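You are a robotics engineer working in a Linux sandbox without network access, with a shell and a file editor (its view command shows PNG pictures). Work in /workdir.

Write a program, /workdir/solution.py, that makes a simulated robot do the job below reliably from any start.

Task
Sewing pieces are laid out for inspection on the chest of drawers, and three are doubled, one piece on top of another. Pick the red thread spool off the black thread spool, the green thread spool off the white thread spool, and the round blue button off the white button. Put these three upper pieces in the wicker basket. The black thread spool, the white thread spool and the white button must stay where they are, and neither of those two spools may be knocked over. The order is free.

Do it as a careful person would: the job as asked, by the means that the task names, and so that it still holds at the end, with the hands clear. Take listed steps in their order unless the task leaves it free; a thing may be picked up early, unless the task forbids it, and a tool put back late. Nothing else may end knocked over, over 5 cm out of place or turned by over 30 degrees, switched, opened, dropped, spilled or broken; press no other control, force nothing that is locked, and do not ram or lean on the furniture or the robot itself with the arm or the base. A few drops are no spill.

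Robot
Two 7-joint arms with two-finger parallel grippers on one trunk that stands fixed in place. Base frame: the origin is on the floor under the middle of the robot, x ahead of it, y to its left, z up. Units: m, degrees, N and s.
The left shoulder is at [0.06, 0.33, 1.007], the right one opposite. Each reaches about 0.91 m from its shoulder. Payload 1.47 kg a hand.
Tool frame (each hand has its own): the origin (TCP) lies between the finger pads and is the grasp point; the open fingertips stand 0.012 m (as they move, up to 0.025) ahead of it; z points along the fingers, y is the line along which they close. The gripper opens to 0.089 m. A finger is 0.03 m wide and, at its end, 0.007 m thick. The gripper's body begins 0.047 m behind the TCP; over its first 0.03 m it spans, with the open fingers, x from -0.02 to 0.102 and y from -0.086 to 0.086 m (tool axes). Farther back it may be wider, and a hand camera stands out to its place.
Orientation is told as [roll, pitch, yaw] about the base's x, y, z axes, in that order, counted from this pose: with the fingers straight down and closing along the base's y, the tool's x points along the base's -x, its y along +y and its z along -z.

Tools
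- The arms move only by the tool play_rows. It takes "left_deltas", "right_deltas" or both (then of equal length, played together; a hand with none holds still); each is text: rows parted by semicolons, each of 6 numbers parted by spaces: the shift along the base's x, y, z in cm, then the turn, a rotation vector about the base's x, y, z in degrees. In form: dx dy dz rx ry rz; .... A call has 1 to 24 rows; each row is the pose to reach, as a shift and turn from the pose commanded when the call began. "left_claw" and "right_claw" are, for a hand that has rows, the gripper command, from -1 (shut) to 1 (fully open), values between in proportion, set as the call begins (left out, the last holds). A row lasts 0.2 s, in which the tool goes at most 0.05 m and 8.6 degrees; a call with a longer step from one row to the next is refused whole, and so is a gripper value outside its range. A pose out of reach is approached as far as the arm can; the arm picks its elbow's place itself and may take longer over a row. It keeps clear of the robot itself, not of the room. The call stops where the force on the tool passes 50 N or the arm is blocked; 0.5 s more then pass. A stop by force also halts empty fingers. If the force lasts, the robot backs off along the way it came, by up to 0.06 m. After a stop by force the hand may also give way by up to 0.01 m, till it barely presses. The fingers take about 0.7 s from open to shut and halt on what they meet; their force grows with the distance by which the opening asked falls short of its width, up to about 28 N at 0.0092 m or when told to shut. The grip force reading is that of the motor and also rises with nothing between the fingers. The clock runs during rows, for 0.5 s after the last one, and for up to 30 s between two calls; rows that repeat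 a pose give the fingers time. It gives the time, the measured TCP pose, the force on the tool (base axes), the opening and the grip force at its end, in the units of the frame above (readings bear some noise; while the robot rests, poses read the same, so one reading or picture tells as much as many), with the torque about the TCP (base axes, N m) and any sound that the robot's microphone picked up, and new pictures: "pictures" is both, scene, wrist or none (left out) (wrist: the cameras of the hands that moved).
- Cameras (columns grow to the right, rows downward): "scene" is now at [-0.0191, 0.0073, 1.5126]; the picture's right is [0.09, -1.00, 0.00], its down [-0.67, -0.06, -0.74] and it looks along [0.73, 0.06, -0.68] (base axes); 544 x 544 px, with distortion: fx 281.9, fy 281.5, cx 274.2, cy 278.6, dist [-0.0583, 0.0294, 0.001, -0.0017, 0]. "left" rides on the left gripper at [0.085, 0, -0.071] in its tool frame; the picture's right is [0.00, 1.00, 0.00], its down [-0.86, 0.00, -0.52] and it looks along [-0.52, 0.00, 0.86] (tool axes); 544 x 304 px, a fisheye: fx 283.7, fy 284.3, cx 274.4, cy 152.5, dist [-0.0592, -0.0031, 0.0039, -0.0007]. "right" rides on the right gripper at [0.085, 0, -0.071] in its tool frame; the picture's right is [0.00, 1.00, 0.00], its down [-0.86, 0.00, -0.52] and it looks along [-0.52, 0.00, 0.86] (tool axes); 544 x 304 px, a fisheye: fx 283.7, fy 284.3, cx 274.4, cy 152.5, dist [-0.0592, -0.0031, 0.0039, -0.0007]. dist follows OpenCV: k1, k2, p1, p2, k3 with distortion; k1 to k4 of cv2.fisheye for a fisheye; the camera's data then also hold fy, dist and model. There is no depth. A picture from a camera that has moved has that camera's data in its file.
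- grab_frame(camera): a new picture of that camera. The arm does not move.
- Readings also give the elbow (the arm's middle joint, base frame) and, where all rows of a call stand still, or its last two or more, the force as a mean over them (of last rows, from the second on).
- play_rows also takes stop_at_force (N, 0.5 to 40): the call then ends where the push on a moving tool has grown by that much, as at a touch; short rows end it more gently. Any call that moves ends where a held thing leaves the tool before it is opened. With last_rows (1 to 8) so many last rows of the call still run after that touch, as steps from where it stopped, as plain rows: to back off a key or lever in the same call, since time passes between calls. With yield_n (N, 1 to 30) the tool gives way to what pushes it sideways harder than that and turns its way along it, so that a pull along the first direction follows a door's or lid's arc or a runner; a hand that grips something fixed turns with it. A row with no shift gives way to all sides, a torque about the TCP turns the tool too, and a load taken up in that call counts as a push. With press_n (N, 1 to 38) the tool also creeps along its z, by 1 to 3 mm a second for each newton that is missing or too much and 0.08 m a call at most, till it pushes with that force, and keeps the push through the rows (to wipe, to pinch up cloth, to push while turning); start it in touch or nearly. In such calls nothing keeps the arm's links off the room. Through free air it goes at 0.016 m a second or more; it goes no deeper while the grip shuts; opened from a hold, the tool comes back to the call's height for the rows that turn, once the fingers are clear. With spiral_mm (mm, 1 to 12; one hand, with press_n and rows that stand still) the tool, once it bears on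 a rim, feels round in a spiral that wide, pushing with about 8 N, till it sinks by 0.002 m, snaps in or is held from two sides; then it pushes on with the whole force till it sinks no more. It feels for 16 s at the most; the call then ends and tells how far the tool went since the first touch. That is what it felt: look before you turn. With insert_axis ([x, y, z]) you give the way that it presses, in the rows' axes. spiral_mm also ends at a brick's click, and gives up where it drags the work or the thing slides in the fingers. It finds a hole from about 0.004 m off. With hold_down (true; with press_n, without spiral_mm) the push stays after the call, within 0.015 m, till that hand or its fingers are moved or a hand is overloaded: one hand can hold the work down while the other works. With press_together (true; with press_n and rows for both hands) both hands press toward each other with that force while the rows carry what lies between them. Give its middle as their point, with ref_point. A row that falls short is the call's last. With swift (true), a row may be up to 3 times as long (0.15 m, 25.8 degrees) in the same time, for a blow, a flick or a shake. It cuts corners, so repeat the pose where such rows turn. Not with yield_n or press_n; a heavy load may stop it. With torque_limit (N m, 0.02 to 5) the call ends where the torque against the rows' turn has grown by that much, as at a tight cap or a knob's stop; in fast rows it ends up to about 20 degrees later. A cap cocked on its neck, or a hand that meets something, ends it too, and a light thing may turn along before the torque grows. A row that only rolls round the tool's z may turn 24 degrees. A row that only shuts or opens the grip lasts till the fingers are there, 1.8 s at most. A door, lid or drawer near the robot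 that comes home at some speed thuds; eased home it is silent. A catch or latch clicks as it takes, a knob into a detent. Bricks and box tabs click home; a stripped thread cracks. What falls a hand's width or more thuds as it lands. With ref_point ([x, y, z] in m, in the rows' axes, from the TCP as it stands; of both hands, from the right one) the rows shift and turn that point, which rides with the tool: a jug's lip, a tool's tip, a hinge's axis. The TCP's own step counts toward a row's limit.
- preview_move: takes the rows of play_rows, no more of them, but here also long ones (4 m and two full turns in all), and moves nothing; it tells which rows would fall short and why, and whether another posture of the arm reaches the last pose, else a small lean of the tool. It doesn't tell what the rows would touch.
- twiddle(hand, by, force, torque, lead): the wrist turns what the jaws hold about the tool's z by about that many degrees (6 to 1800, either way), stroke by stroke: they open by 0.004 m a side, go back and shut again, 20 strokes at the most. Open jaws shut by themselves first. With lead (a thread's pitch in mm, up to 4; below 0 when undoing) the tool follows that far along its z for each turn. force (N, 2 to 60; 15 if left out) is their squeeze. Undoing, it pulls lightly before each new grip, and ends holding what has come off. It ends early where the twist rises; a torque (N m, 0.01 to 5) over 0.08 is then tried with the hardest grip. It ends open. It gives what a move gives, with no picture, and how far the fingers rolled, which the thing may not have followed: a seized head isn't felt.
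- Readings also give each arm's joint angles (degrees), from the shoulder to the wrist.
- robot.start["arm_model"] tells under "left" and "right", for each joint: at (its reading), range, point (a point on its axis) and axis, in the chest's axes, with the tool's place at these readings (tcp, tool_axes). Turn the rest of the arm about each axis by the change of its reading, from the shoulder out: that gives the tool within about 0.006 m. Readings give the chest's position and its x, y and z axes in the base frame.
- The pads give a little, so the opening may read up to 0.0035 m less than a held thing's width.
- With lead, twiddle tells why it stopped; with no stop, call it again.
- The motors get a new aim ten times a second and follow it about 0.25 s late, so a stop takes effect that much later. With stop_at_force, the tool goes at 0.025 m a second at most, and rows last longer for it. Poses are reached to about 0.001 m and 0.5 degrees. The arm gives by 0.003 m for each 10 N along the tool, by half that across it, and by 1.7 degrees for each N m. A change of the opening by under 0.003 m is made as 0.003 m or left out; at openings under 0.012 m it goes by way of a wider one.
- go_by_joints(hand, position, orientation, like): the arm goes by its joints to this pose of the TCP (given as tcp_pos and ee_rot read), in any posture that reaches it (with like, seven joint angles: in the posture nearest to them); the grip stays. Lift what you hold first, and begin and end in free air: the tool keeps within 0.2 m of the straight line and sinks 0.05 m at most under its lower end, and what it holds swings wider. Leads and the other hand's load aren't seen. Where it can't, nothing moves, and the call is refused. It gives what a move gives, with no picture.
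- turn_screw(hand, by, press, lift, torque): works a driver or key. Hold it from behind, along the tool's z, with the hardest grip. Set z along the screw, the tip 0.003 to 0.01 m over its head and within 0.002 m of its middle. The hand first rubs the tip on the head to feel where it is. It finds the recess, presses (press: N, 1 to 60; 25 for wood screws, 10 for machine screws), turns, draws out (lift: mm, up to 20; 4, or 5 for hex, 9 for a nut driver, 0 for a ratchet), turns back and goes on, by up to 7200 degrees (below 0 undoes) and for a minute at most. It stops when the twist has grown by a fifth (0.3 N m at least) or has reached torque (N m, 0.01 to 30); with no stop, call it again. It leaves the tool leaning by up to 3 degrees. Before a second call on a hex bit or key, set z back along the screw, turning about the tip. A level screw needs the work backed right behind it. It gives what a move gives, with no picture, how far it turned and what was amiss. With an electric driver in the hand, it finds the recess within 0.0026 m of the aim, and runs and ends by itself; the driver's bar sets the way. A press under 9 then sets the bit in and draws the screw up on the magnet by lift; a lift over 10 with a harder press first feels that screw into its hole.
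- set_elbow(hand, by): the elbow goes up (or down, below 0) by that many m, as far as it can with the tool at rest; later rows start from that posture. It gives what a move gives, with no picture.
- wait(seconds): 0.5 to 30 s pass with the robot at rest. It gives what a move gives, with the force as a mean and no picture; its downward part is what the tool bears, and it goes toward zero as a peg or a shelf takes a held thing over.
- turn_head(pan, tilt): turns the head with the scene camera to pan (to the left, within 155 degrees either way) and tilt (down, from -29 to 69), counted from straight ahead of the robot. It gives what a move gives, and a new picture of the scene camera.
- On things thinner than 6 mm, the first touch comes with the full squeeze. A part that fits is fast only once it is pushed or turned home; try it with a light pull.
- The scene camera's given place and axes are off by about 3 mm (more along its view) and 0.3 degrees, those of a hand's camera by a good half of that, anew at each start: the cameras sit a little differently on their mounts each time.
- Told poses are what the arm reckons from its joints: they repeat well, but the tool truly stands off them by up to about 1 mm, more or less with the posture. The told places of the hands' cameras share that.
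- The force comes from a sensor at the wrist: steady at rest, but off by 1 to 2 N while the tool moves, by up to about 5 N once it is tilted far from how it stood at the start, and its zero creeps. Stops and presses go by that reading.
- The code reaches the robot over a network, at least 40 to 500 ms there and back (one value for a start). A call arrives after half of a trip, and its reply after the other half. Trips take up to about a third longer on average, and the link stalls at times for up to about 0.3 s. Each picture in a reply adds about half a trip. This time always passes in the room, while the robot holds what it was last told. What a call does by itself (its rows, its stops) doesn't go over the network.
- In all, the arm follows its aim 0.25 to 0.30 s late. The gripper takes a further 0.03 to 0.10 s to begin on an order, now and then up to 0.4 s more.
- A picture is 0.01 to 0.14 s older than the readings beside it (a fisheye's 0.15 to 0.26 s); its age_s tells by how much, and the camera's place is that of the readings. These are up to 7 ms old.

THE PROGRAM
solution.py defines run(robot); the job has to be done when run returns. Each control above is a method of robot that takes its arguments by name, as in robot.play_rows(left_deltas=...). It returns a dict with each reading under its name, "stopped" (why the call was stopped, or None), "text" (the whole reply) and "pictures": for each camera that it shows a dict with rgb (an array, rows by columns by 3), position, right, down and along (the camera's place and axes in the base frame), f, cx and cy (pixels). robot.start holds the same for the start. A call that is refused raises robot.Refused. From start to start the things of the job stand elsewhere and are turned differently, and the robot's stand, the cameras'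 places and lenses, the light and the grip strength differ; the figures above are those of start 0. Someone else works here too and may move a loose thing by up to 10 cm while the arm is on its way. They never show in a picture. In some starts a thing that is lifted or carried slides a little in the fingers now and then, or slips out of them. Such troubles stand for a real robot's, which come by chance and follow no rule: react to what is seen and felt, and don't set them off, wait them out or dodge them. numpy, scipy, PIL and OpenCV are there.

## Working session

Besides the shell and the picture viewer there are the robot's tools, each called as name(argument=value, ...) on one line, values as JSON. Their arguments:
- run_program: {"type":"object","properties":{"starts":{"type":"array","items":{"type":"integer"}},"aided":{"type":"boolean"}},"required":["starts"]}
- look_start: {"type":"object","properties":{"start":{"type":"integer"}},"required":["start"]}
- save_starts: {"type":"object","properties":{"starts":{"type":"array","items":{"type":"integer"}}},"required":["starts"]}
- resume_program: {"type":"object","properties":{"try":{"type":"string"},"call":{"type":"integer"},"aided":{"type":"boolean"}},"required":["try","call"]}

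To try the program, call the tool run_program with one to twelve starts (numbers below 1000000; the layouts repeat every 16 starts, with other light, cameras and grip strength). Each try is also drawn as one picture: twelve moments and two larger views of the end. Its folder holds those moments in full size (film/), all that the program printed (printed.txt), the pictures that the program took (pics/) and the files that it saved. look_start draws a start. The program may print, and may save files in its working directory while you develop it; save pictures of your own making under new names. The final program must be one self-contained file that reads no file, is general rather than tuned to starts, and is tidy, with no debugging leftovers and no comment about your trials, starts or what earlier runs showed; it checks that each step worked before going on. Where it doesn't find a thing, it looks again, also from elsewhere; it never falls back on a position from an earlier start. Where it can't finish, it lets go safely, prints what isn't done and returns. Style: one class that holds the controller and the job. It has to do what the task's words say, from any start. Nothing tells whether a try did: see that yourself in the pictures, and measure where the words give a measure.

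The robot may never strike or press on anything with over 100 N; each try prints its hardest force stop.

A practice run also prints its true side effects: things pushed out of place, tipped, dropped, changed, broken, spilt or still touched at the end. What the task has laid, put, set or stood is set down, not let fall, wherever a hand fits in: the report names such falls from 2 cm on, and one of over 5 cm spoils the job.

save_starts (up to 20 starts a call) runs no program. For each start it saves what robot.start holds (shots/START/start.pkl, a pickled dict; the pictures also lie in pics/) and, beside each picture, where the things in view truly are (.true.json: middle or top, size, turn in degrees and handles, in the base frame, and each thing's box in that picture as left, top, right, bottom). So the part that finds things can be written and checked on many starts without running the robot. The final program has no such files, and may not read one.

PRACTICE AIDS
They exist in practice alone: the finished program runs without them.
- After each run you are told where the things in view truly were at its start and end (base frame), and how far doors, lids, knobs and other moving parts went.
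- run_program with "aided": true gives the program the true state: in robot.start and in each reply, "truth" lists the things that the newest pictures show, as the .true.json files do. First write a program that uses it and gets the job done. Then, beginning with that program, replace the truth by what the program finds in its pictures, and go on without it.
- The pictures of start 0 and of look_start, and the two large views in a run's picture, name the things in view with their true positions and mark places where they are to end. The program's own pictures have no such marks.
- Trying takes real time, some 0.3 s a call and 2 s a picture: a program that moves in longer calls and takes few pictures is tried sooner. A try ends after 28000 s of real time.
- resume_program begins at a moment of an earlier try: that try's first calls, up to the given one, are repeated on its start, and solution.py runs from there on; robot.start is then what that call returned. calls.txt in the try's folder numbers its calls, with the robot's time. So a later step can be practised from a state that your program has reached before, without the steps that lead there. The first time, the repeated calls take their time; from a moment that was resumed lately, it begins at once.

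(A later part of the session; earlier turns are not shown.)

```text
truly, parts that move: roll of the lint roller turns from 0 (shut) to 360 (open) degrees: -0 at the start, -0 to -0 on the way, -0 at the end; sprung jaw of the clothes peg turns from 0 (shut) to 16 (open) degrees: -0 at the start, -0 to -0 on the way, -0 at the end; sprung jaw of the clothes peg turns from 0 (shut) to 16 (open) degrees: -0 at the start, -0 to -0 on the way, -0 at the end; sprung jaw of the clothes peg turns from 0 (shut) to 16 (open) degrees: -0 at the start, -0 to -0 on the way, -0 at the end; sprung jaw of the clothes peg turns from 0 (shut) to 16 (open) degrees: -0 at the start, -0 to -0 on the way, -0 at the end; top chest drawer slides from 0 (shut) to 343 (open) mm: 0 at the start, 0 to 0 on the way, 0 at the end; sprung jaw of the clothes peg turns from 0 (shut) to 16 (open) degrees: -0 at the start, -0 to -0 on the way, -0 at the end; sprung jaw of the clothes peg turns from 0 (shut) to 16 (open) degrees: -0 at the start, -0 to -0 on the way, -0 at the end
Done: all three upper pieces are in the basket.

start 116: the program ran to its end; ended at 127 s after 46 calls; force stops 0; side effects: none; picture: runs/033_start116/film.png
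truly, at the start (base frame, m): button middle [0.611, -0.1, 0.955], turned 180.0 degrees; peg basket middle [0.583, 0.148, 0.99], turned -94.0 degrees; thread spool middle [0.731, -0.08, 1.014], turned 180.0 degrees; thread spool middle [0.731, -0.18, 1.014], turned 180.0 degrees; thread spool middle [0.731, -0.08, 0.971], turned 180.0 degrees; thread spool middle [0.731, -0.18, 0.971], turned 180.0 degrees; clothes peg middle [0.551, 0.105, 0.963], turned 85.0 degrees; sprung jaw of the clothes peg middle [0.556, 0.185, 0.963], turned to -0.0 degrees (shut 0.0, open 16.0); sprung jaw of the clothes peg middle [0.559, 0.11, 0.963], turned to -0.0 degrees (shut 0.0, open 16.0); clothes peg middle [0.563, 0.19, 0.963], turned -91.0 degrees; clothes peg middle [0.568, 0.104, 0.963], turned 89.0 degrees; sprung jaw of the clothes peg middle [0.573, 0.183, 0.963], turned to -0.0 degrees (shut 0.0, open 16.0); sprung jaw of the clothes peg middle [0.575, 0.11, 0.963], turned to -0.0 degrees (shut 0.0, open 16.0); clothes peg middle [0.58, 0.188, 0.963], turned -94.0 degrees; clothes peg middle [0.585, 0.105, 0.963], turned 85.0 degrees; clothes peg middle [0.591, 0.188, 0.963], turned 87.0 degrees
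truly, at the end (base frame, m): button middle [0.582, 0.149, 0.97], turned -161.0 degrees; peg basket middle [0.583, 0.148, 0.99], turned -94.0 degrees; thread spool middle [0.579, 0.104, 0.989], turned -176.0 degrees; thread spool middle [0.581, 0.191, 0.989], turned -177.0 degrees; thread spool middle [0.731, -0.08, 0.971], turned -180.0 degrees; thread spool middle [0.731, -0.18, 0.971], turned 180.0 degrees; button middle [0.611, -0.1, 0.952], turned 180.0 degrees; lint roller middle [0.577, -0.379, 0.976], turned -80.0 degrees; roll of the lint roller middle [0.586, -0.432, 0.976], turned to -0.0 degrees (shut 0.0, open 360.0); clothes peg middle [0.523, 0.199, 0.963], turned 87.0 degrees; sprung jaw of the clothes peg middle [0.53, 0.204, 0.963], turned to -0.0 degrees (shut 0.0, open 16.0); clothes peg middle [0.54, 0.196, 0.963], turned 88.0 degrees; sprung jaw of the clothes peg middle [0.547, 0.202, 0.963], turned to -0.0 degrees (shut 0.0, open 16.0); sprung jaw of the clothes peg middle [0.556, 0.185, 0.963], turned to -0.0 degrees (shut 0.0, open 16.0); clothes peg middle [0.563, 0.19, 0.963], turned -91.0 degrees; sprung jaw of the clothes peg middle [0.573, 0.183, 0.963], turned to -0.0 degrees (shut 0.0, open 16.0)
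truly, parts that move: sprung jaw of the clothes peg turns from 0 (shut) to 16 (open) degrees: -0 at the start, -0 to -0 on the way, -0 at the end; sprung jaw of the clothes peg turns from 0 (shut) to 16 (open) degrees: -0 at the start, -0 to -0 on the way, -0 at the end; sprung jaw of the clothes peg turns from 0 (shut) to 16 (open) degrees: -0 at the start, -0 to -0 on the way, -0 at the end; sprung jaw of the clothes peg turns from 0 (shut) to 16 (open) degrees: -0 at the start, -0 to -0 on the way, -0 at the end; roll of the lint roller turns from 0 (shut) to 360 (open) degrees: -0 at the start, -0 to -0 on the way, -0 at the end; sprung jaw of the clothes peg turns from 0 (shut) to 16 (open) degrees: -0 at the start, -0 to -0 on the way, -0 at the end; sprung jaw of the clothes peg turns from 0 (shut) to 16 (open) degrees: -0 at the start, -0 to -0 on the way, -0 at the end; sprung jaw of the clothes peg turns from 0 (shut) to 16 (open) degrees: -0 at the start, -0 to -0 on the way, -0 at the end
Done: all three upper pieces are in the basket.

start 117: the program ran to its end; ended at 116 s after 47 calls; force stops 0; side effects: none; picture: runs/033_start117/film.png
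truly, at the start (base frame, m): button middle [0.57, -0.043, 0.955], turned 180.0 degrees; peg basket middle [0.689, 0.171, 0.99], turned 150.0 degrees; thread spool middle [0.69, -0.023, 1.014], turned 180.0 degrees; thread spool middle [0.69, -0.123, 1.014], turned 180.0 degrees; thread spool middle [0.69, -0.023, 0.971], turned 180.0 degrees; thread spool middle [0.69, -0.123, 0.971], turned -180.0 degrees; broken half button middle [0.592, -0.136, 0.952], turned -150.0 degrees; lint roller middle [0.577, -0.379, 0.976], turned -80.0 degrees; button middle [0.69, -0.215, 0.952], turned -80.0 degrees; button middle [0.695, -0.245, 0.952], turned -130.0 degrees; roll of the lint roller middle [0.586, -0.432, 0.976], turned to -0.0 degrees (shut 0.0, open 360.0)
truly, at the end (base frame, m): button middle [0.669, 0.183, 0.97], turned -107.0 degrees; peg basket middle [0.689, 0.171, 0.99], turned 150.0 degrees; thread spool middle [0.708, 0.154, 0.989], turned -116.0 degrees; thread spool middle [0.626, 0.203, 0.989], turned -152.0 degrees; thread spool middle [0.69, -0.023, 0.971], turned -180.0 degrees; thread spool middle [0.69, -0.123, 0.971], turned 180.0 degrees; button middle [0.57, -0.043, 0.952], turned 180.0 degrees; lint roller middle [0.577, -0.379, 0.976], turned -80.0 degrees; roll of the lint roller middle [0.586, -0.432, 0.976], turned to -0.0 degrees (shut 0.0, open 360.0); clothes peg middle [0.667, 0.229, 0.963], turned 151.0 degrees; sprung jaw of the clothes peg middle [0.665, 0.238, 0.963], turned to -0.0 degrees (shut 0.0, open 16.0); clothes peg middle [0.679, 0.242, 0.963], turned 149.0 degrees; sprung jaw of the clothes peg middle [0.677, 0.251, 0.963], turned to -0.0 degrees (shut 0.0, open 16.0); sprung jaw of the clothes peg middle [0.666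, 0.209, 0.963], turned to -0.0 degrees (shut 0.0, open 16.0); clothes peg middle [0.664, 0.218, 0.963], turned -31.0 degrees; clothes peg middle [0.656, 0.203, 0.963], turned -27.0 degrees
truly, parts that move: roll of the lint roller turns from 0 (shut) to 360 (open) degrees: -0 at the start, -0 to -0 on the way, -0 at the end; sprung jaw of the clothes peg turns from 0 (shut) to 16 (open) degrees: -0 at the start, -0 to -0 on the way, -0 at the end; sprung jaw of the clothes peg turns from 0 (shut) to 16 (open) degrees: -0 at the start, -0 to -0 on the way, -0 at the end; sprung jaw of the clothes peg turns from 0 (shut) to 16 (open) degrees: -0 at the start, -0 to -0 on the way, -0 at the end; sprung jaw of the clothes peg turns from 0 (shut) to 16 (open) degrees: -0 at the start, -0 to -0 on the way, -0 at the end; sprung jaw of the clothes peg turns from 0 (shut) to 16 (open) degrees: -0 at the start, -0 to -0 on the way, -0 at the end; sprung jaw of the clothes peg turns from 0 (shut) to 16 (open) degrees: -0 at the start, -0 to -0 on the way, -0 at the end; sprung jaw of the clothes peg turns from 0 (shut) to 16 (open) degrees: -0 at the start, -0 to -0 on the way, -0 at the end
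Done: all three upper pieces are in the basket.

start 118: the program ran to its end; ended at 222 s after 72 calls; force stops 0; side effects: none; picture: runs/033_start118/film.png
truly, at the start (base frame, m): button middle [0.563, -0.1, 0.955], turned 180.0 degrees; peg basket middle [0.686, 0.202, 0.99], turned 159.0 degrees; thread spool middle [0.683, -0.08, 1.014], turned 180.0 degrees; thread spool middle [0.683, -0.18, 1.014], turned 180.0 degrees; thread spool middle [0.683, -0.08, 0.971], turned 180.0 degrees; thread spool middle [0.683, -0.18, 0.971], turned 180.0 degrees; broken half button middle [0.585, -0.193, 0.952], turned -150.0 degrees; lint roller middle [0.627, -0.379, 0.976], turned -80.0 degrees; button middle [0.683, -0.272, 0.952], turned -80.0 degrees
truly, at the end (base frame, m): button middle [0.677, 0.24, 0.97], turned 18.0 degrees; peg basket middle [0.686, 0.202, 0.99], turned 159.0 degrees; thread spool middle [0.724, 0.181, 0.989], turned -112.0 degrees; thread spool middle [0.63, 0.225, 0.989], turned -150.0 degrees; thread spool middle [0.683, -0.08, 0.971], turned 180.0 degrees; thread spool middle [0.683, -0.18, 0.971], turned -180.0 degrees; button middle [0.563, -0.1, 0.952], turned 180.0 degrees; lint roller middle [0.627, -0.379, 0.976], turned -80.0 degrees; roll of the lint roller middle [0.636, -0.432, 0.976], turned to -0.0 degrees (shut 0.0, open 360.0); clothes peg middle [0.655, 0.256, 0.963], turned 160.0 degrees; sprung jaw of the clothes peg middle [0.652, 0.264, 0.963], turned to -0.0 degrees (shut 0.0, open 16.0); clothes peg middle [0.665, 0.27, 0.963], turned 158.0 degrees; sprung jaw of the clothes peg middle [0.663, 0.279, 0.963], turned to -0.0 degrees (shut 0.0, open 16.0); clothes peg middle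 [0.654, 0.245, 0.963], turned -22.0 degrees; sprung jaw of the clothes peg middle [0.657, 0.236, 0.963], turned to -0.0 degrees (shut 0.0, open 16.0); clothes peg middle [0.649, 0.229, 0.963], turned -19.0 degrees
truly, parts that move: roll of the lint roller turns from 0 (shut) to 360 (open) degrees: -0 at the start, -0 to -0 on the way, -0 at the end; sprung jaw of the clothes peg turns from 0 (shut) to 16 (open) degrees: -0 at the start, -0 to -0 on the way, -0 at the end; sprung jaw of the clothes peg turns from 0 (shut) to 16 (open) degrees: -0 at the start, -0 to -0 on the way, -0 at the end; sprung jaw of the clothes peg turns from 0 (shut) to 16 (open) degrees: -0 at the start, -0 to -0 on the way, -0 at the end; sprung jaw of the clothes peg turns from 0 (shut) to 16 (open) degrees: -0 at the start, -0 to -0 on the way, -0 at the end; sprung jaw of the clothes peg turns from 0 (shut) to 16 (open) degrees: -0 at the start, -0 to -0 on the way, -0 at the end; sprung jaw of the clothes peg turns from 0 (shut) to 16 (open) degrees: -0 at the start, -0 to -0 on the way, -0 at the end; sprung jaw of the clothes peg turns from 0 (shut) to 16 (open) degrees: -0 at the start, -0 to -0 on the way, -0 at the end
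Setback: stopped in row 6 (left hand): the held thing left the tool; the commanded pose is now the measured one
Setback: the blue button is no longer there
Setback: stopped in row 4 (left hand): the held thing left the tool; the commanded pose is now the measured one
Done: all three upper pieces are in the basket.

start 119: the program ran to its end; ended at 124 s after 46 calls; force stops 0; side effects: none; picture: runs/033_start119/film.png
truly, at the start (base frame, m): button middle [0.57, 0.03, 0.955], turned 180.0 degrees; peg basket middle [0.65, 0.22, 0.99], turned 180.0 degrees; thread spool middle [0.69, 0.05, 1.014], turned 180.0 degrees; thread spool middle [0.69, -0.05, 1.014], turned 180.0 degrees; thread spool middle [0.69, 0.05, 0.971], turned 180.0 degrees; thread spool middle [0.69, -0.05, 0.971], turned 180.0 degrees; broken half button middle [0.592, -0.063, 0.952], turned -150.0 degrees
truly, at the end (base frame, m): button middle [0.622, 0.219, 0.97], turned 147.0 degrees; peg basket middle [0.65, 0.22, 0.99], turned 180.0 degrees; thread spool middle [0.683, 0.216, 0.989], turned -164.0 degrees; thread spool middle [0.575, 0.219, 0.989], turned -138.0 degrees; thread spool middle [0.69, 0.05, 0.971], turned -180.0 degrees; thread spool middle [0.69, -0.05, 0.971], turned 180.0 degrees; button middle [0.57, 0.03, 0.952], turned 180.0 degrees; lint roller middle [0.577, -0.379, 0.976], turned -80.0 degrees; roll of the lint roller middle [0.586, -0.432, 0.976], turned to -0.0 degrees (shut 0.0, open 360.0); sprung jaw of the clothes peg middle [0.601, 0.283, 0.963], turned to -0.0 degrees (shut 0.0, open 16.0); sprung jaw of the clothes peg middle [0.596, 0.266, 0.963], turned to -0.0 degrees (shut 0.0, open 16.0); clothes peg middle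 [0.606, 0.276, 0.963], turned 179.0 degrees; clothes peg middle [0.602, 0.259, 0.963], turned -179.0 degrees; clothes peg middle [0.606, 0.249, 0.963], turned -1.0 degrees; sprung jaw of the clothes peg middle [0.611, 0.242, 0.963], turned to -0.0 degrees (shut 0.0, open 16.0); clothes peg middle [0.606, 0.232, 0.963], turned 2.0 degrees
truly, parts that move: roll of the lint roller turns from 0 (shut) to 360 (open) degrees: -0 at the start, -0 to -0 on the way, -0 at the end; sprung jaw of the clothes peg turns from 0 (shut) to 16 (open) degrees: -0 at the start, -0 to -0 on the way, -0 at the end; sprung jaw of the clothes peg turns from 0 (shut) to 16 (open) degrees: -0 at the start, -0 to -0 on the way, -0 at the end; sprung jaw of the clothes peg turns from 0 (shut) to 16 (open) degrees: -0 at the start, -0 to -0 on the way, -0 at the end; sprung jaw of the clothes peg turns from 0 (shut) to 16 (open) degrees: -0 at the start, -0 to -0 on the way, -0 at the end; sprung jaw of the clothes peg turns from 0 (shut) to 16 (open) degrees: -0 at the start, -0 to -0 on the way, -0 at the end; sprung jaw of the clothes peg turns from 0 (shut) to 16 (open) degrees: -0 at the start, -0 to -0 on the way, -0 at the end; sprung jaw of the clothes peg turns from 0 (shut) to 16 (open) degrees: -0 at the start, -0 to -0 on the way, -0 at the end
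Done: all three upper pieces are in the basket.

start 120: the program ran to its end; ended at 126 s after 47 calls; force stops 0; side effects: none; picture: runs/033_start120/film.png
truly, at the start (base frame, m): button middle [0.57, -0.023, 0.955], turned 180.0 degrees; peg basket middle [0.589, 0.168, 0.99], turned 178.0 degrees; thread spool middle [0.69, -0.003, 1.014], turned 180.0 degrees; thread spool middle [0.69, -0.103, 1.014], turned 180.0 degrees; thread spool middle [0.69, -0.003, 0.971], turned 180.0 degrees; thread spool middle [0.69, -0.103, 0.971], turned 180.0 degrees; sprung jaw of the clothes peg middle [0.535, 0.113, 0.963], turned to -0.0 degrees (shut 0.0, open 16.0); clothes peg middle [0.541, 0.106, 0.963], turned 179.0 degrees; sprung jaw of the clothes peg middle [0.55, 0.14, 0.963], turned to -0.0 degrees (shut 0.0, open 16.0); clothes peg middle [0.544, 0.146, 0.963], turned 1.0 degrees; sprung jaw of the clothes peg middle [0.553, 0.122, 0.963], turned to -0.0 degrees (shut 0.0, open 16.0); clothes peg middle [0.548, 0.129, 0.963], turned -2.0 degrees; sprung jaw of the clothes peg middle [0.552, 0.157, 0.963], turned to -0.0 degrees (shut 0.0, open 16.0); clothes peg middle [0.542, 0.209, 0.963], turned 179.0 degrees; clothes peg middle [0.547, 0.164, 0.963], turned -3.0 degrees; sprung jaw of the clothes peg middle [0.551, 0.174, 0.963], turned to -0.0 degrees (shut 0.0, open 16.0)
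truly, at the end (base frame, m): button middle [0.61, 0.166, 0.97], turned 144.0 degrees; peg basket middle [0.589, 0.168, 0.99], turned 178.0 degrees; thread spool middle [0.637, 0.166, 0.989], turned -134.0 degrees; thread spool middle [0.529, 0.167, 0.989], turned -146.0 degrees; thread spool middle [0.69, -0.003, 0.971], turned 180.0 degrees; thread spool middle [0.69, -0.103, 0.971], turned -180.0 degrees; button middle [0.57, -0.024, 0.952], turned 180.0 degrees; lint roller middle [0.577, -0.379, 0.976], turned -80.0 degrees; roll of the lint roller middle [0.586, -0.432, 0.976], turned to -0.0 degrees (shut 0.0, open 360.0); sprung jaw of the clothes peg middle [0.541, 0.233, 0.963], turned to -0.0 degrees (shut 0.0, open 16.0); clothes peg middle [0.547, 0.226, 0.963], turned 177.0 degrees; sprung jaw of the clothes peg middle [0.536, 0.215, 0.963], turned to -0.0 degrees (shut 0.0, open 16.0); clothes peg middle [0.542, 0.209, 0.963], turned 179.0 degrees; clothes peg middle [0.545, 0.198, 0.963], turned -3.0 degrees; sprung jaw of the clothes peg middle [0.551, 0.191, 0.963], turned to -0.0 degrees (shut 0.0, open 16.0); clothes peg middle [0.545, 0.181, 0.963], turned 1.0 degrees
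truly, parts that move: sprung jaw of the clothes peg turns from 0 (shut) to 16 (open) degrees: -0 at the start, -0 to -0 on the way, -0 at the end; sprung jaw of the clothes peg turns from 0 (shut) to 16 (open) degrees: -0 at the start, -0 to -0 on the way, -0 at the end; sprung jaw of the clothes peg turns from 0 (shut) to 16 (open) degrees: -0 at the start, -0 to -0 on the way, -0 at the end; sprung jaw of the clothes peg turns from 0 (shut) to 16 (open) degrees: -0 at the start, -0 to -0 on the way, -0 at the end; sprung jaw of the clothes peg turns from 0 (shut) to 16 (open) degrees: -0 at the start, -0 to -0 on the way, -0 at the end; sprung jaw of the clothes peg turns from 0 (shut) to 16 (open) degrees: -0 at the start, -0 to -0 on the way, -0 at the end; sprung jaw of the clothes peg turns from 0 (shut) to 16 (open) degrees: -0 at the start, -0 to -0 on the way, -0 at the end; sprung jaw of the clothes peg turns from 0 (shut) to 16 (open) degrees: -0 at the start, -0 to -0 on the way, -0 at the end
Done: all three upper pieces are in the basket.

start 121: the program ran to its end; ended at 136 s after 46 calls; force stops 0; side effects: none; picture: runs/033_start121/film.png
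truly, at the start (base frame, m): button middle [0.57, -0.074, 0.955], turned 180.0 degrees; peg basket middle [0.647, 0.175, 0.99], turned -161.0 degrees; thread spool middle [0.69, -0.054, 1.014], turned 180.0 degrees; thread spool middle [0.69, -0.154, 1.014], turned 180.0 degrees; thread spool middle [0.69, -0.054, 0.971], turned 180.0 degrees; thread spool middle [0.69, -0.154, 0.971], turned 180.0 degrees; sprung jaw of the clothes peg middle [0.581, 0.2, 0.963], turned to -0.0 degrees (shut 0.0, open 16.0); clothes peg middle [0.589, 0.196, 0.963], turned -160.0 degrees; sprung jaw of the clothes peg middle [0.579, 0.218, 0.963], turned to -0.0 degrees (shut 0.0, open 16.0); clothes peg middle [0.587, 0.214, 0.963], turned -162.0 degrees; clothes peg middle [0.595, 0.187, 0.963], turned 18.0 degrees; broken half button middle [0.592, -0.167, 0.952], turned -150.0 degrees; sprung jaw of the clothes peg middle [0.603, 0.183, 0.963], turned to -0.0 degrees (shut 0.0, open 16.0); clothes peg middle [0.601, 0.171, 0.963], turned 22.0 degrees; sprung jaw of the clothes peg middle [0.609, 0.167, 0.963], turned to -0.0 degrees (shut 0.0, open 16.0); clothes peg middle [0.609, 0.156, 0.963], turned 18.0 degrees
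truly, at the end (base frame, m): button middle [0.647, 0.178, 0.967], turned 168.0 degrees; peg basket middle [0.647, 0.175, 0.99], turned -161.0 degrees; thread spool middle [0.686, 0.196, 0.989], turned 168.0 degrees; thread spool middle [0.596, 0.164, 0.989], turned -152.0 degrees; thread spool middle [0.69, -0.054, 0.971], turned -180.0 degrees; thread spool middle [0.69, -0.154, 0.971], turned 180.0 degrees; button middle [0.571, -0.073, 0.952], turned 180.0 degrees; lint roller middle [0.577, -0.379, 0.976], turned -80.0 degrees; roll of the lint roller middle [0.586, -0.432, 0.976], turned to -0.0 degrees (shut 0.0, open 360.0); sprung jaw of the clothes peg middle [0.581, 0.2, 0.963], turned to -0.0 degrees (shut 0.0, open 16.0); clothes peg middle [0.589, 0.196, 0.963], turned -160.0 degrees; clothes peg middle [0.595, 0.187, 0.963], turned 18.0 degrees; sprung jaw of the clothes peg middle [0.603, 0.183, 0.963], turned to -0.0 degrees (shut 0.0, open 16.0); clothes peg middle [0.601, 0.171, 0.963], turned 22.0 degrees; sprung jaw of the clothes peg middle [0.609, 0.167, 0.963], turned to -0.0 degrees (shut 0.0, open 16.0); clothes peg middle [0.671, 0.25, 0.963], turned 20.0 degrees
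truly, parts that move: sprung jaw of the clothes peg turns from 0 (shut) to 16 (open) degrees: -0 at the start, -0 to -0 on the way, -0 at the end; sprung jaw of the clothes peg turns from 0 (shut) to 16 (open) degrees: -0 at the start, -0 to -0 on the way, -0 at the end; sprung jaw of the clothes peg turns from 0 (shut) to 16 (open) degrees: -0 at the start, -0 to -0 on the way, -0 at the end; sprung jaw of the clothes peg turns from 0 (shut) to 16 (open) degrees: -0 at the start, -0 to -0 on the way, -0 at the end; roll of the lint roller turns from 0 (shut) to 360 (open) degrees: -0 at the start, -0 to -0 on the way, -0 at the end; sprung jaw of the clothes peg turns from 0 (shut) to 16 (open) degrees: -0 at the start, -0 to -0 on the way, -0 at the end; sprung jaw of the clothes peg turns from 0 (shut) to 16 (open) degrees: -0 at the start, -0 to -0 on the way, -0 at the end; sprung jaw of the clothes peg turns from 0 (shut) to 16 (open) degrees: -0 at the start, -0 to -0 on the way, -0 at the end
Done: all three upper pieces are in the basket.

start 122: the program ran to its end; ended at 110 s after 45 calls; force stops 0; side effects: none; picture: runs/033_start122/film.png
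truly, at the start (base frame, m): button middle [0.57, -0.005, 0.955], turned 180.0 degrees; peg basket middle [0.656, 0.166, 0.99], turned 14.0 degrees; thread spool middle [0.69, 0.015, 1.014], turned 180.0 degrees; thread spool middle [0.69, -0.085, 1.014], turned 180.0 degrees; thread spool middle [0.69, 0.015, 0.971], turned 180.0 degrees; thread spool middle [0.69, -0.085, 0.971], turned -180.0 degrees; broken half button middle [0.592, -0.098, 0.952], turned -150.0 degrees; sprung jaw of the clothes peg middle [0.618, 0.099, 0.963], turned to -0.0 degrees (shut 0.0, open 16.0); clothes peg middle [0.623, 0.111, 0.963], turned -164.0 degrees; button middle [0.69, -0.177, 0.952], turned -80.0 degrees; sprung jaw of the clothes peg middle [0.615, 0.116, 0.963], turned to -0.0 degrees (shut 0.0, open 16.0); lint roller middle [0.577, -0.429, 0.976], turned -80.0 degrees; button middle [0.695, -0.207, 0.952], turned -130.0 degrees; sprung jaw of the clothes peg middle [0.629, 0.129, 0.963], turned to -0.0 degrees (shut 0.0, open 16.0); sprung jaw of the clothes peg middle [0.592, 0.198, 0.963], turned to -0.0 degrees (shut 0.0, open 16.0); clothes peg middle [0.6, 0.193, 0.963], turned -166.0 degrees
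truly, at the end (base frame, m): button middle [0.633, 0.162, 0.97], turned -148.0 degrees; peg basket middle [0.656, 0.166, 0.99], turned 14.0 degrees; thread spool middle [0.677, 0.177, 0.989], turned -167.0 degrees; thread spool middle [0.707, 0.179, 0.989], turned -144.0 degrees; thread spool middle [0.69, 0.015, 0.971], turned 180.0 degrees; thread spool middle [0.69, -0.085, 0.971], turned 180.0 degrees; button middle [0.57, -0.005, 0.952], turned -180.0 degrees; lint roller middle [0.577, -0.429, 0.976], turned -80.0 degrees; roll of the lint roller middle [0.586, -0.482, 0.976], turned to -0.0 degrees (shut 0.0, open 360.0); sprung jaw of the clothes peg middle [0.597, 0.217, 0.963], turned to -0.0 degrees (shut 0.0, open 16.0); clothes peg middle [0.604, 0.212, 0.963], turned -164.0 degrees; sprung jaw of the clothes peg middle [0.592, 0.198, 0.963], turned to -0.0 degrees (shut 0.0, open 16.0); clothes peg middle [0.6, 0.193, 0.963], turned -166.0 degrees; sprung jaw of the clothes peg middle [0.6, 0.183, 0.963], turned to -0.0 degrees (shut 0.0, open 16.0); clothes peg middle [0.607, 0.177, 0.963], turned -168.0 degrees; sprung jaw of the clothes peg middle [0.607, 0.166, 0.963], turned to -0.0 degrees (shut 0.0, open 16.0)
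truly, parts that move: sprung jaw of the clothes peg turns from 0 (shut) to 16 (open) degrees: -0 at the start, -0 to -0 on the way, -0 at the end; sprung jaw of the clothes peg turns from 0 (shut) to 16 (open) degrees: -0 at the start, -0 to -0 on the way, -0 at the end; sprung jaw of the clothes peg turns from 0 (shut) to 16 (open) degrees: -0 at the start, -0 to -0 on the way, -0 at the end; sprung jaw of the clothes peg turns from 0 (shut) to 16 (open) degrees: -0 at the start, -0 to -0 on the way, -0 at the end; sprung jaw of the clothes peg turns from 0 (shut) to 16 (open) degrees: -0 at the start, -0 to -0 on the way, -0 at the end; roll of the lint roller turns from 0 (shut) to 360 (open) degrees: -0 at the start, -0 to -0 on the way, -0 at the end; sprung jaw of the clothes peg turns from 0 (shut) to 16 (open) degrees: -0 at the start, -0 to -0 on the way, -0 at the end; sprung jaw of the clothes peg turns from 0 (shut) to 16 (open) degrees: -0 at the start, -0 to -0 on the way, -0 at the end
Done: all three upper pieces are in the basket.

start 123: the program ran to its end; ended at 140 s after 47 calls; force stops 0; side effects: none; picture: runs/033_start123/film.png
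truly, at the start (base frame, m): button middle [0.57, -0.1, 0.955], turned 180.0 degrees; peg basket middle [0.656, 0.187, 0.99], turned 52.0 degrees; thread spool middle [0.69, -0.08, 1.014], turned 180.0 degrees; thread spool middle [0.69, -0.18, 1.014], turned 180.0 degrees; thread spool middle [0.69, -0.08, 0.971], turned 180.0 degrees; thread spool middle [0.69, -0.18, 0.971], turned 180.0 degrees; broken half button middle [0.592, -0.193, 0.952], turned -150.0 degrees; lint roller middle [0.627, -0.379, 0.976], turned -80.0 degrees; button middle [0.69, -0.272, 0.952], turned -80.0 degrees
truly, at the end (base frame, m): button middle [0.662, 0.189, 0.97], turned -152.0 degrees; peg basket middle [0.656, 0.187, 0.99], turned 52.0 degrees; thread spool middle [0.68, 0.225, 0.989], turned -158.0 degrees; thread spool middle [0.629, 0.16, 0.989], turned 153.0 degrees; thread spool middle [0.69, -0.08, 0.971], turned 180.0 degrees; thread spool middle [0.69, -0.18, 0.971], turned 180.0 degrees; button middle [0.571, -0.1, 0.952], turned -180.0 degrees; lint roller middle [0.627, -0.379, 0.976], turned -80.0 degrees; roll of the lint roller middle [0.636, -0.432, 0.976], turned to -0.0 degrees (shut 0.0, open 360.0); clothes peg middle [0.635, 0.262, 0.963], turned 53.0 degrees; sprung jaw of the clothes peg middle [0.644, 0.262, 0.963], turned to -0.0 degrees (shut 0.0, open 16.0); sprung jaw of the clothes peg middle [0.641, 0.242, 0.963], turned to -0.0 degrees (shut 0.0, open 16.0); clothes peg middle [0.65, 0.243, 0.963], turned -128.0 degrees; clothes peg middle [0.595, 0.173, 0.963], turned -127.0 degrees; sprung jaw of the clothes peg middle [0.601, 0.165, 0.963], turned to -0.0 degrees (shut 0.0, open 16.0); sprung jaw of the clothes peg middle [0.656, 0.235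, 0.963], turned to -0.0 degrees (shut 0.0, open 16.0)
truly, parts that move: roll of the lint roller turns from 0 (shut) to 360 (open) degrees: -0 at the start, -0 to -0 on the way, -0 at the end; sprung jaw of the clothes peg turns from 0 (shut) to 16 (open) degrees: -0 at the start, -0 to -0 on the way, -0 at the end; sprung jaw of the clothes peg turns from 0 (shut) to 16 (open) degrees: -0 at the start, -0 to -0 on the way, -0 at the end; sprung jaw of the clothes peg turns from 0 (shut) to 16 (open) degrees: -0 at the start, -0 to -0 on the way, -0 at the end; sprung jaw of the clothes peg turns from 0 (shut) to 16 (open) degrees: -0 at the start, -0 to -0 on the way, -0 at the end; sprung jaw of the clothes peg turns from 0 (shut) to 16 (open) degrees: -0 at the start, -0 to -0 on the way, -0 at the end; sprung jaw of the clothes peg turns from 0 (shut) to 16 (open) degrees: -0 at the start, -0 to -0 on the way, -0 at the end; sprung jaw of the clothes peg turns from 0 (shut) to 16 (open) degrees: -0 at the start, -0 to -0 on the way, -0 at the end
Done: all three upper pieces are in the basket.
```

View /workdir/runs/033_start118/film.png

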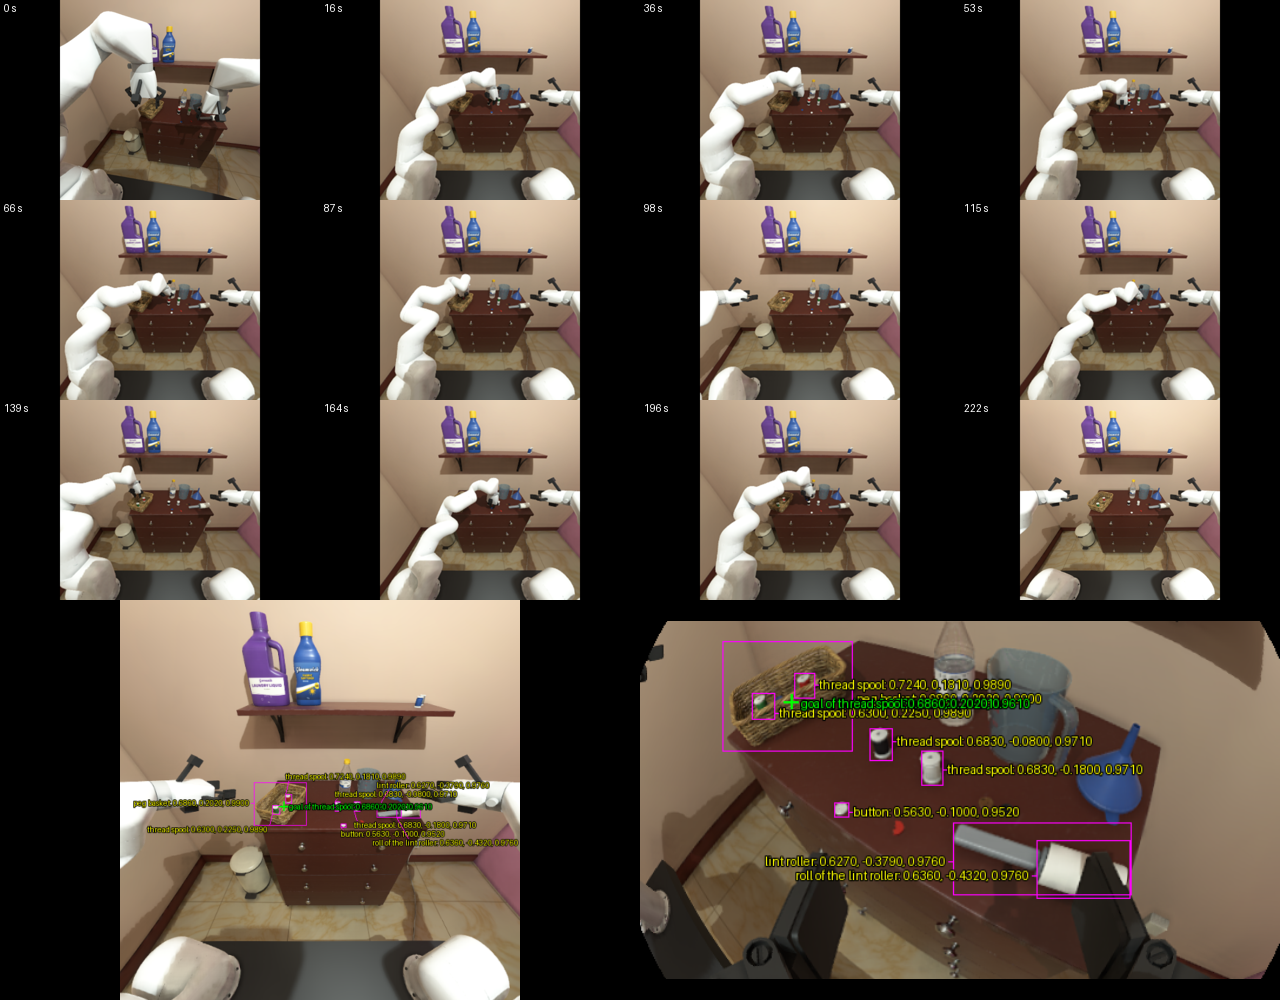

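```bash
cd /workdir/runs/033_start118; ls; ls pics | tr '\n' ' '; echo; cat calls.txt | tr '\n' ';' | cut -c1-1500; cp /workdir/solution.py /workdir/dev/solution_033.py
```

```text
calls.txt
film
film.png
pics
printed.txt
solution.py
000_left.json 000_left.png 000_right.json 000_right.png 000_scene.json 000_scene.png 002_scene.json 002_scene.png 004_left.json 004_left.png 004_right.json 004_right.png 004_scene.json 004_scene.png 005_left.json 005_left.png 005_right.json 005_right.png 007_left.json 007_left.png 014_left.json 014_left.png 015_left.json 015_left.png 015_right.json 015_right.png 018_left.json 018_left.png 018_right.json 018_right.png 018_scene.json 018_scene.png 019_left.json 019_left.png 019_right.json 019_right.png 021_left.json 021_left.png 026_left.json 026_left.png 026_right.json 026_right.png 026_scene.json 026_scene.png 027_left.json 027_left.png 027_right.json 027_right.png 029_left.json 029_left.png 034_left.json 034_left.png 036_left.json 036_left.png 036_right.json 036_right.png 042_left.json 042_left.png 046_left.json 046_left.png 046_right.json 046_right.png 046_scene.json 046_scene.png 047_left.json 047_left.png 047_right.json 047_right.png 049_left.json 049_left.png 054_left.json 054_left.png 057_left.json 057_left.png 057_right.json 057_right.png 062_left.json 062_left.png 065_left.json 065_left.png 065_right.json 065_right.png 065_scene.json 065_scene.png 066_left.json 066_left.png 066_right.json 066_right.png 067_left.json 067_left.png 074_left.json 074_left.png 075_left.json 075_left.png 075_right.json 075_right.png 077_left.json 077_left.png 077_right.json 077_right.png 077_scene.json 077_scene.png 078_left.json 078_left.png 078_right.json 078_right.png 079_left.json 079_left.png 085_left.json 085_left.png 087_left.json 087_left.png 087_right.json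 087_right.png 092_left.json 092_left.png 095_left.json 095_left.png 095_right.json 095_right.png 095_scene.json 095_scene.png 
1 3.4 s play_rows;2 4.9 s turn_head;3 9.1 s play_rows;4 10.6 s play_rows;5 16.3 s play_rows;6 22.5 s play_rows;7 26.0 s play_rows;8 27.4 s play_rows;9 29.4 s play_rows;10 31.2 s play_rows;11 33.4 s play_rows;12 36.4 s play_rows;13 40.0 s play_rows;14 41.6 s play_rows;15 47.0 s play_rows;16 53.2 s play_rows;17 55.7 s play_rows;18 58.9 s play_rows;19 60.5 s play_rows;20 66.1 s play_rows;21 70.7 s play_rows;22 72.3 s play_rows;23 74.2 s play_rows;24 76.0 s play_rows;25 77.9 s play_rows;26 82.4 s play_rows;27 86.9 s play_rows;28 90.1 s play_rows;29 92.1 s play_rows;30 94.4 s play_rows;31 98.4 s play_rows;32 100.7 s go_by_joints;33 102.3 s play_rows;34 108.1 s play_rows;35 112.9 s play_rows;36 114.5 s play_rows;37 116.7 s play_rows;38 118.6 s play_rows;39 120.5 s play_rows;40 123.2 s play_rows;41 126.6 s play_rows;42 131.2 s play_rows;43 134.4 s play_rows;44 136.5 s play_rows;45 138.9 s play_rows;46 142.2 s play_rows;47 143.7 s play_rows;48 149.0 s play_rows;49 155.2 s play_rows;50 158.6 s play_rows;51 160.1 s play_rows;52 162.0 s play_rows;53 163.8 s play_rows;54 166.0 s play_rows;55 168.6 s play_rows;56 172.2 s play_rows;57 173.8 s play_rows;58 179.0 s play_rows;59 185.1 s play_rows;60 188.5 s play_rows;61 189.9 s play_rows;62 192.1 s play_rows;63 193.9 s play_rows;64 196.2 s play_rows;65 200.7 s play_rows;66 205.7 s play_rows;67 208.7 s play_rows;68 210.7 s play_rows;69 213.0 s play_rows;70 217.2 s play_rows;71 219.2 s go_by_joints;72 220.8 s play_rows;
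```

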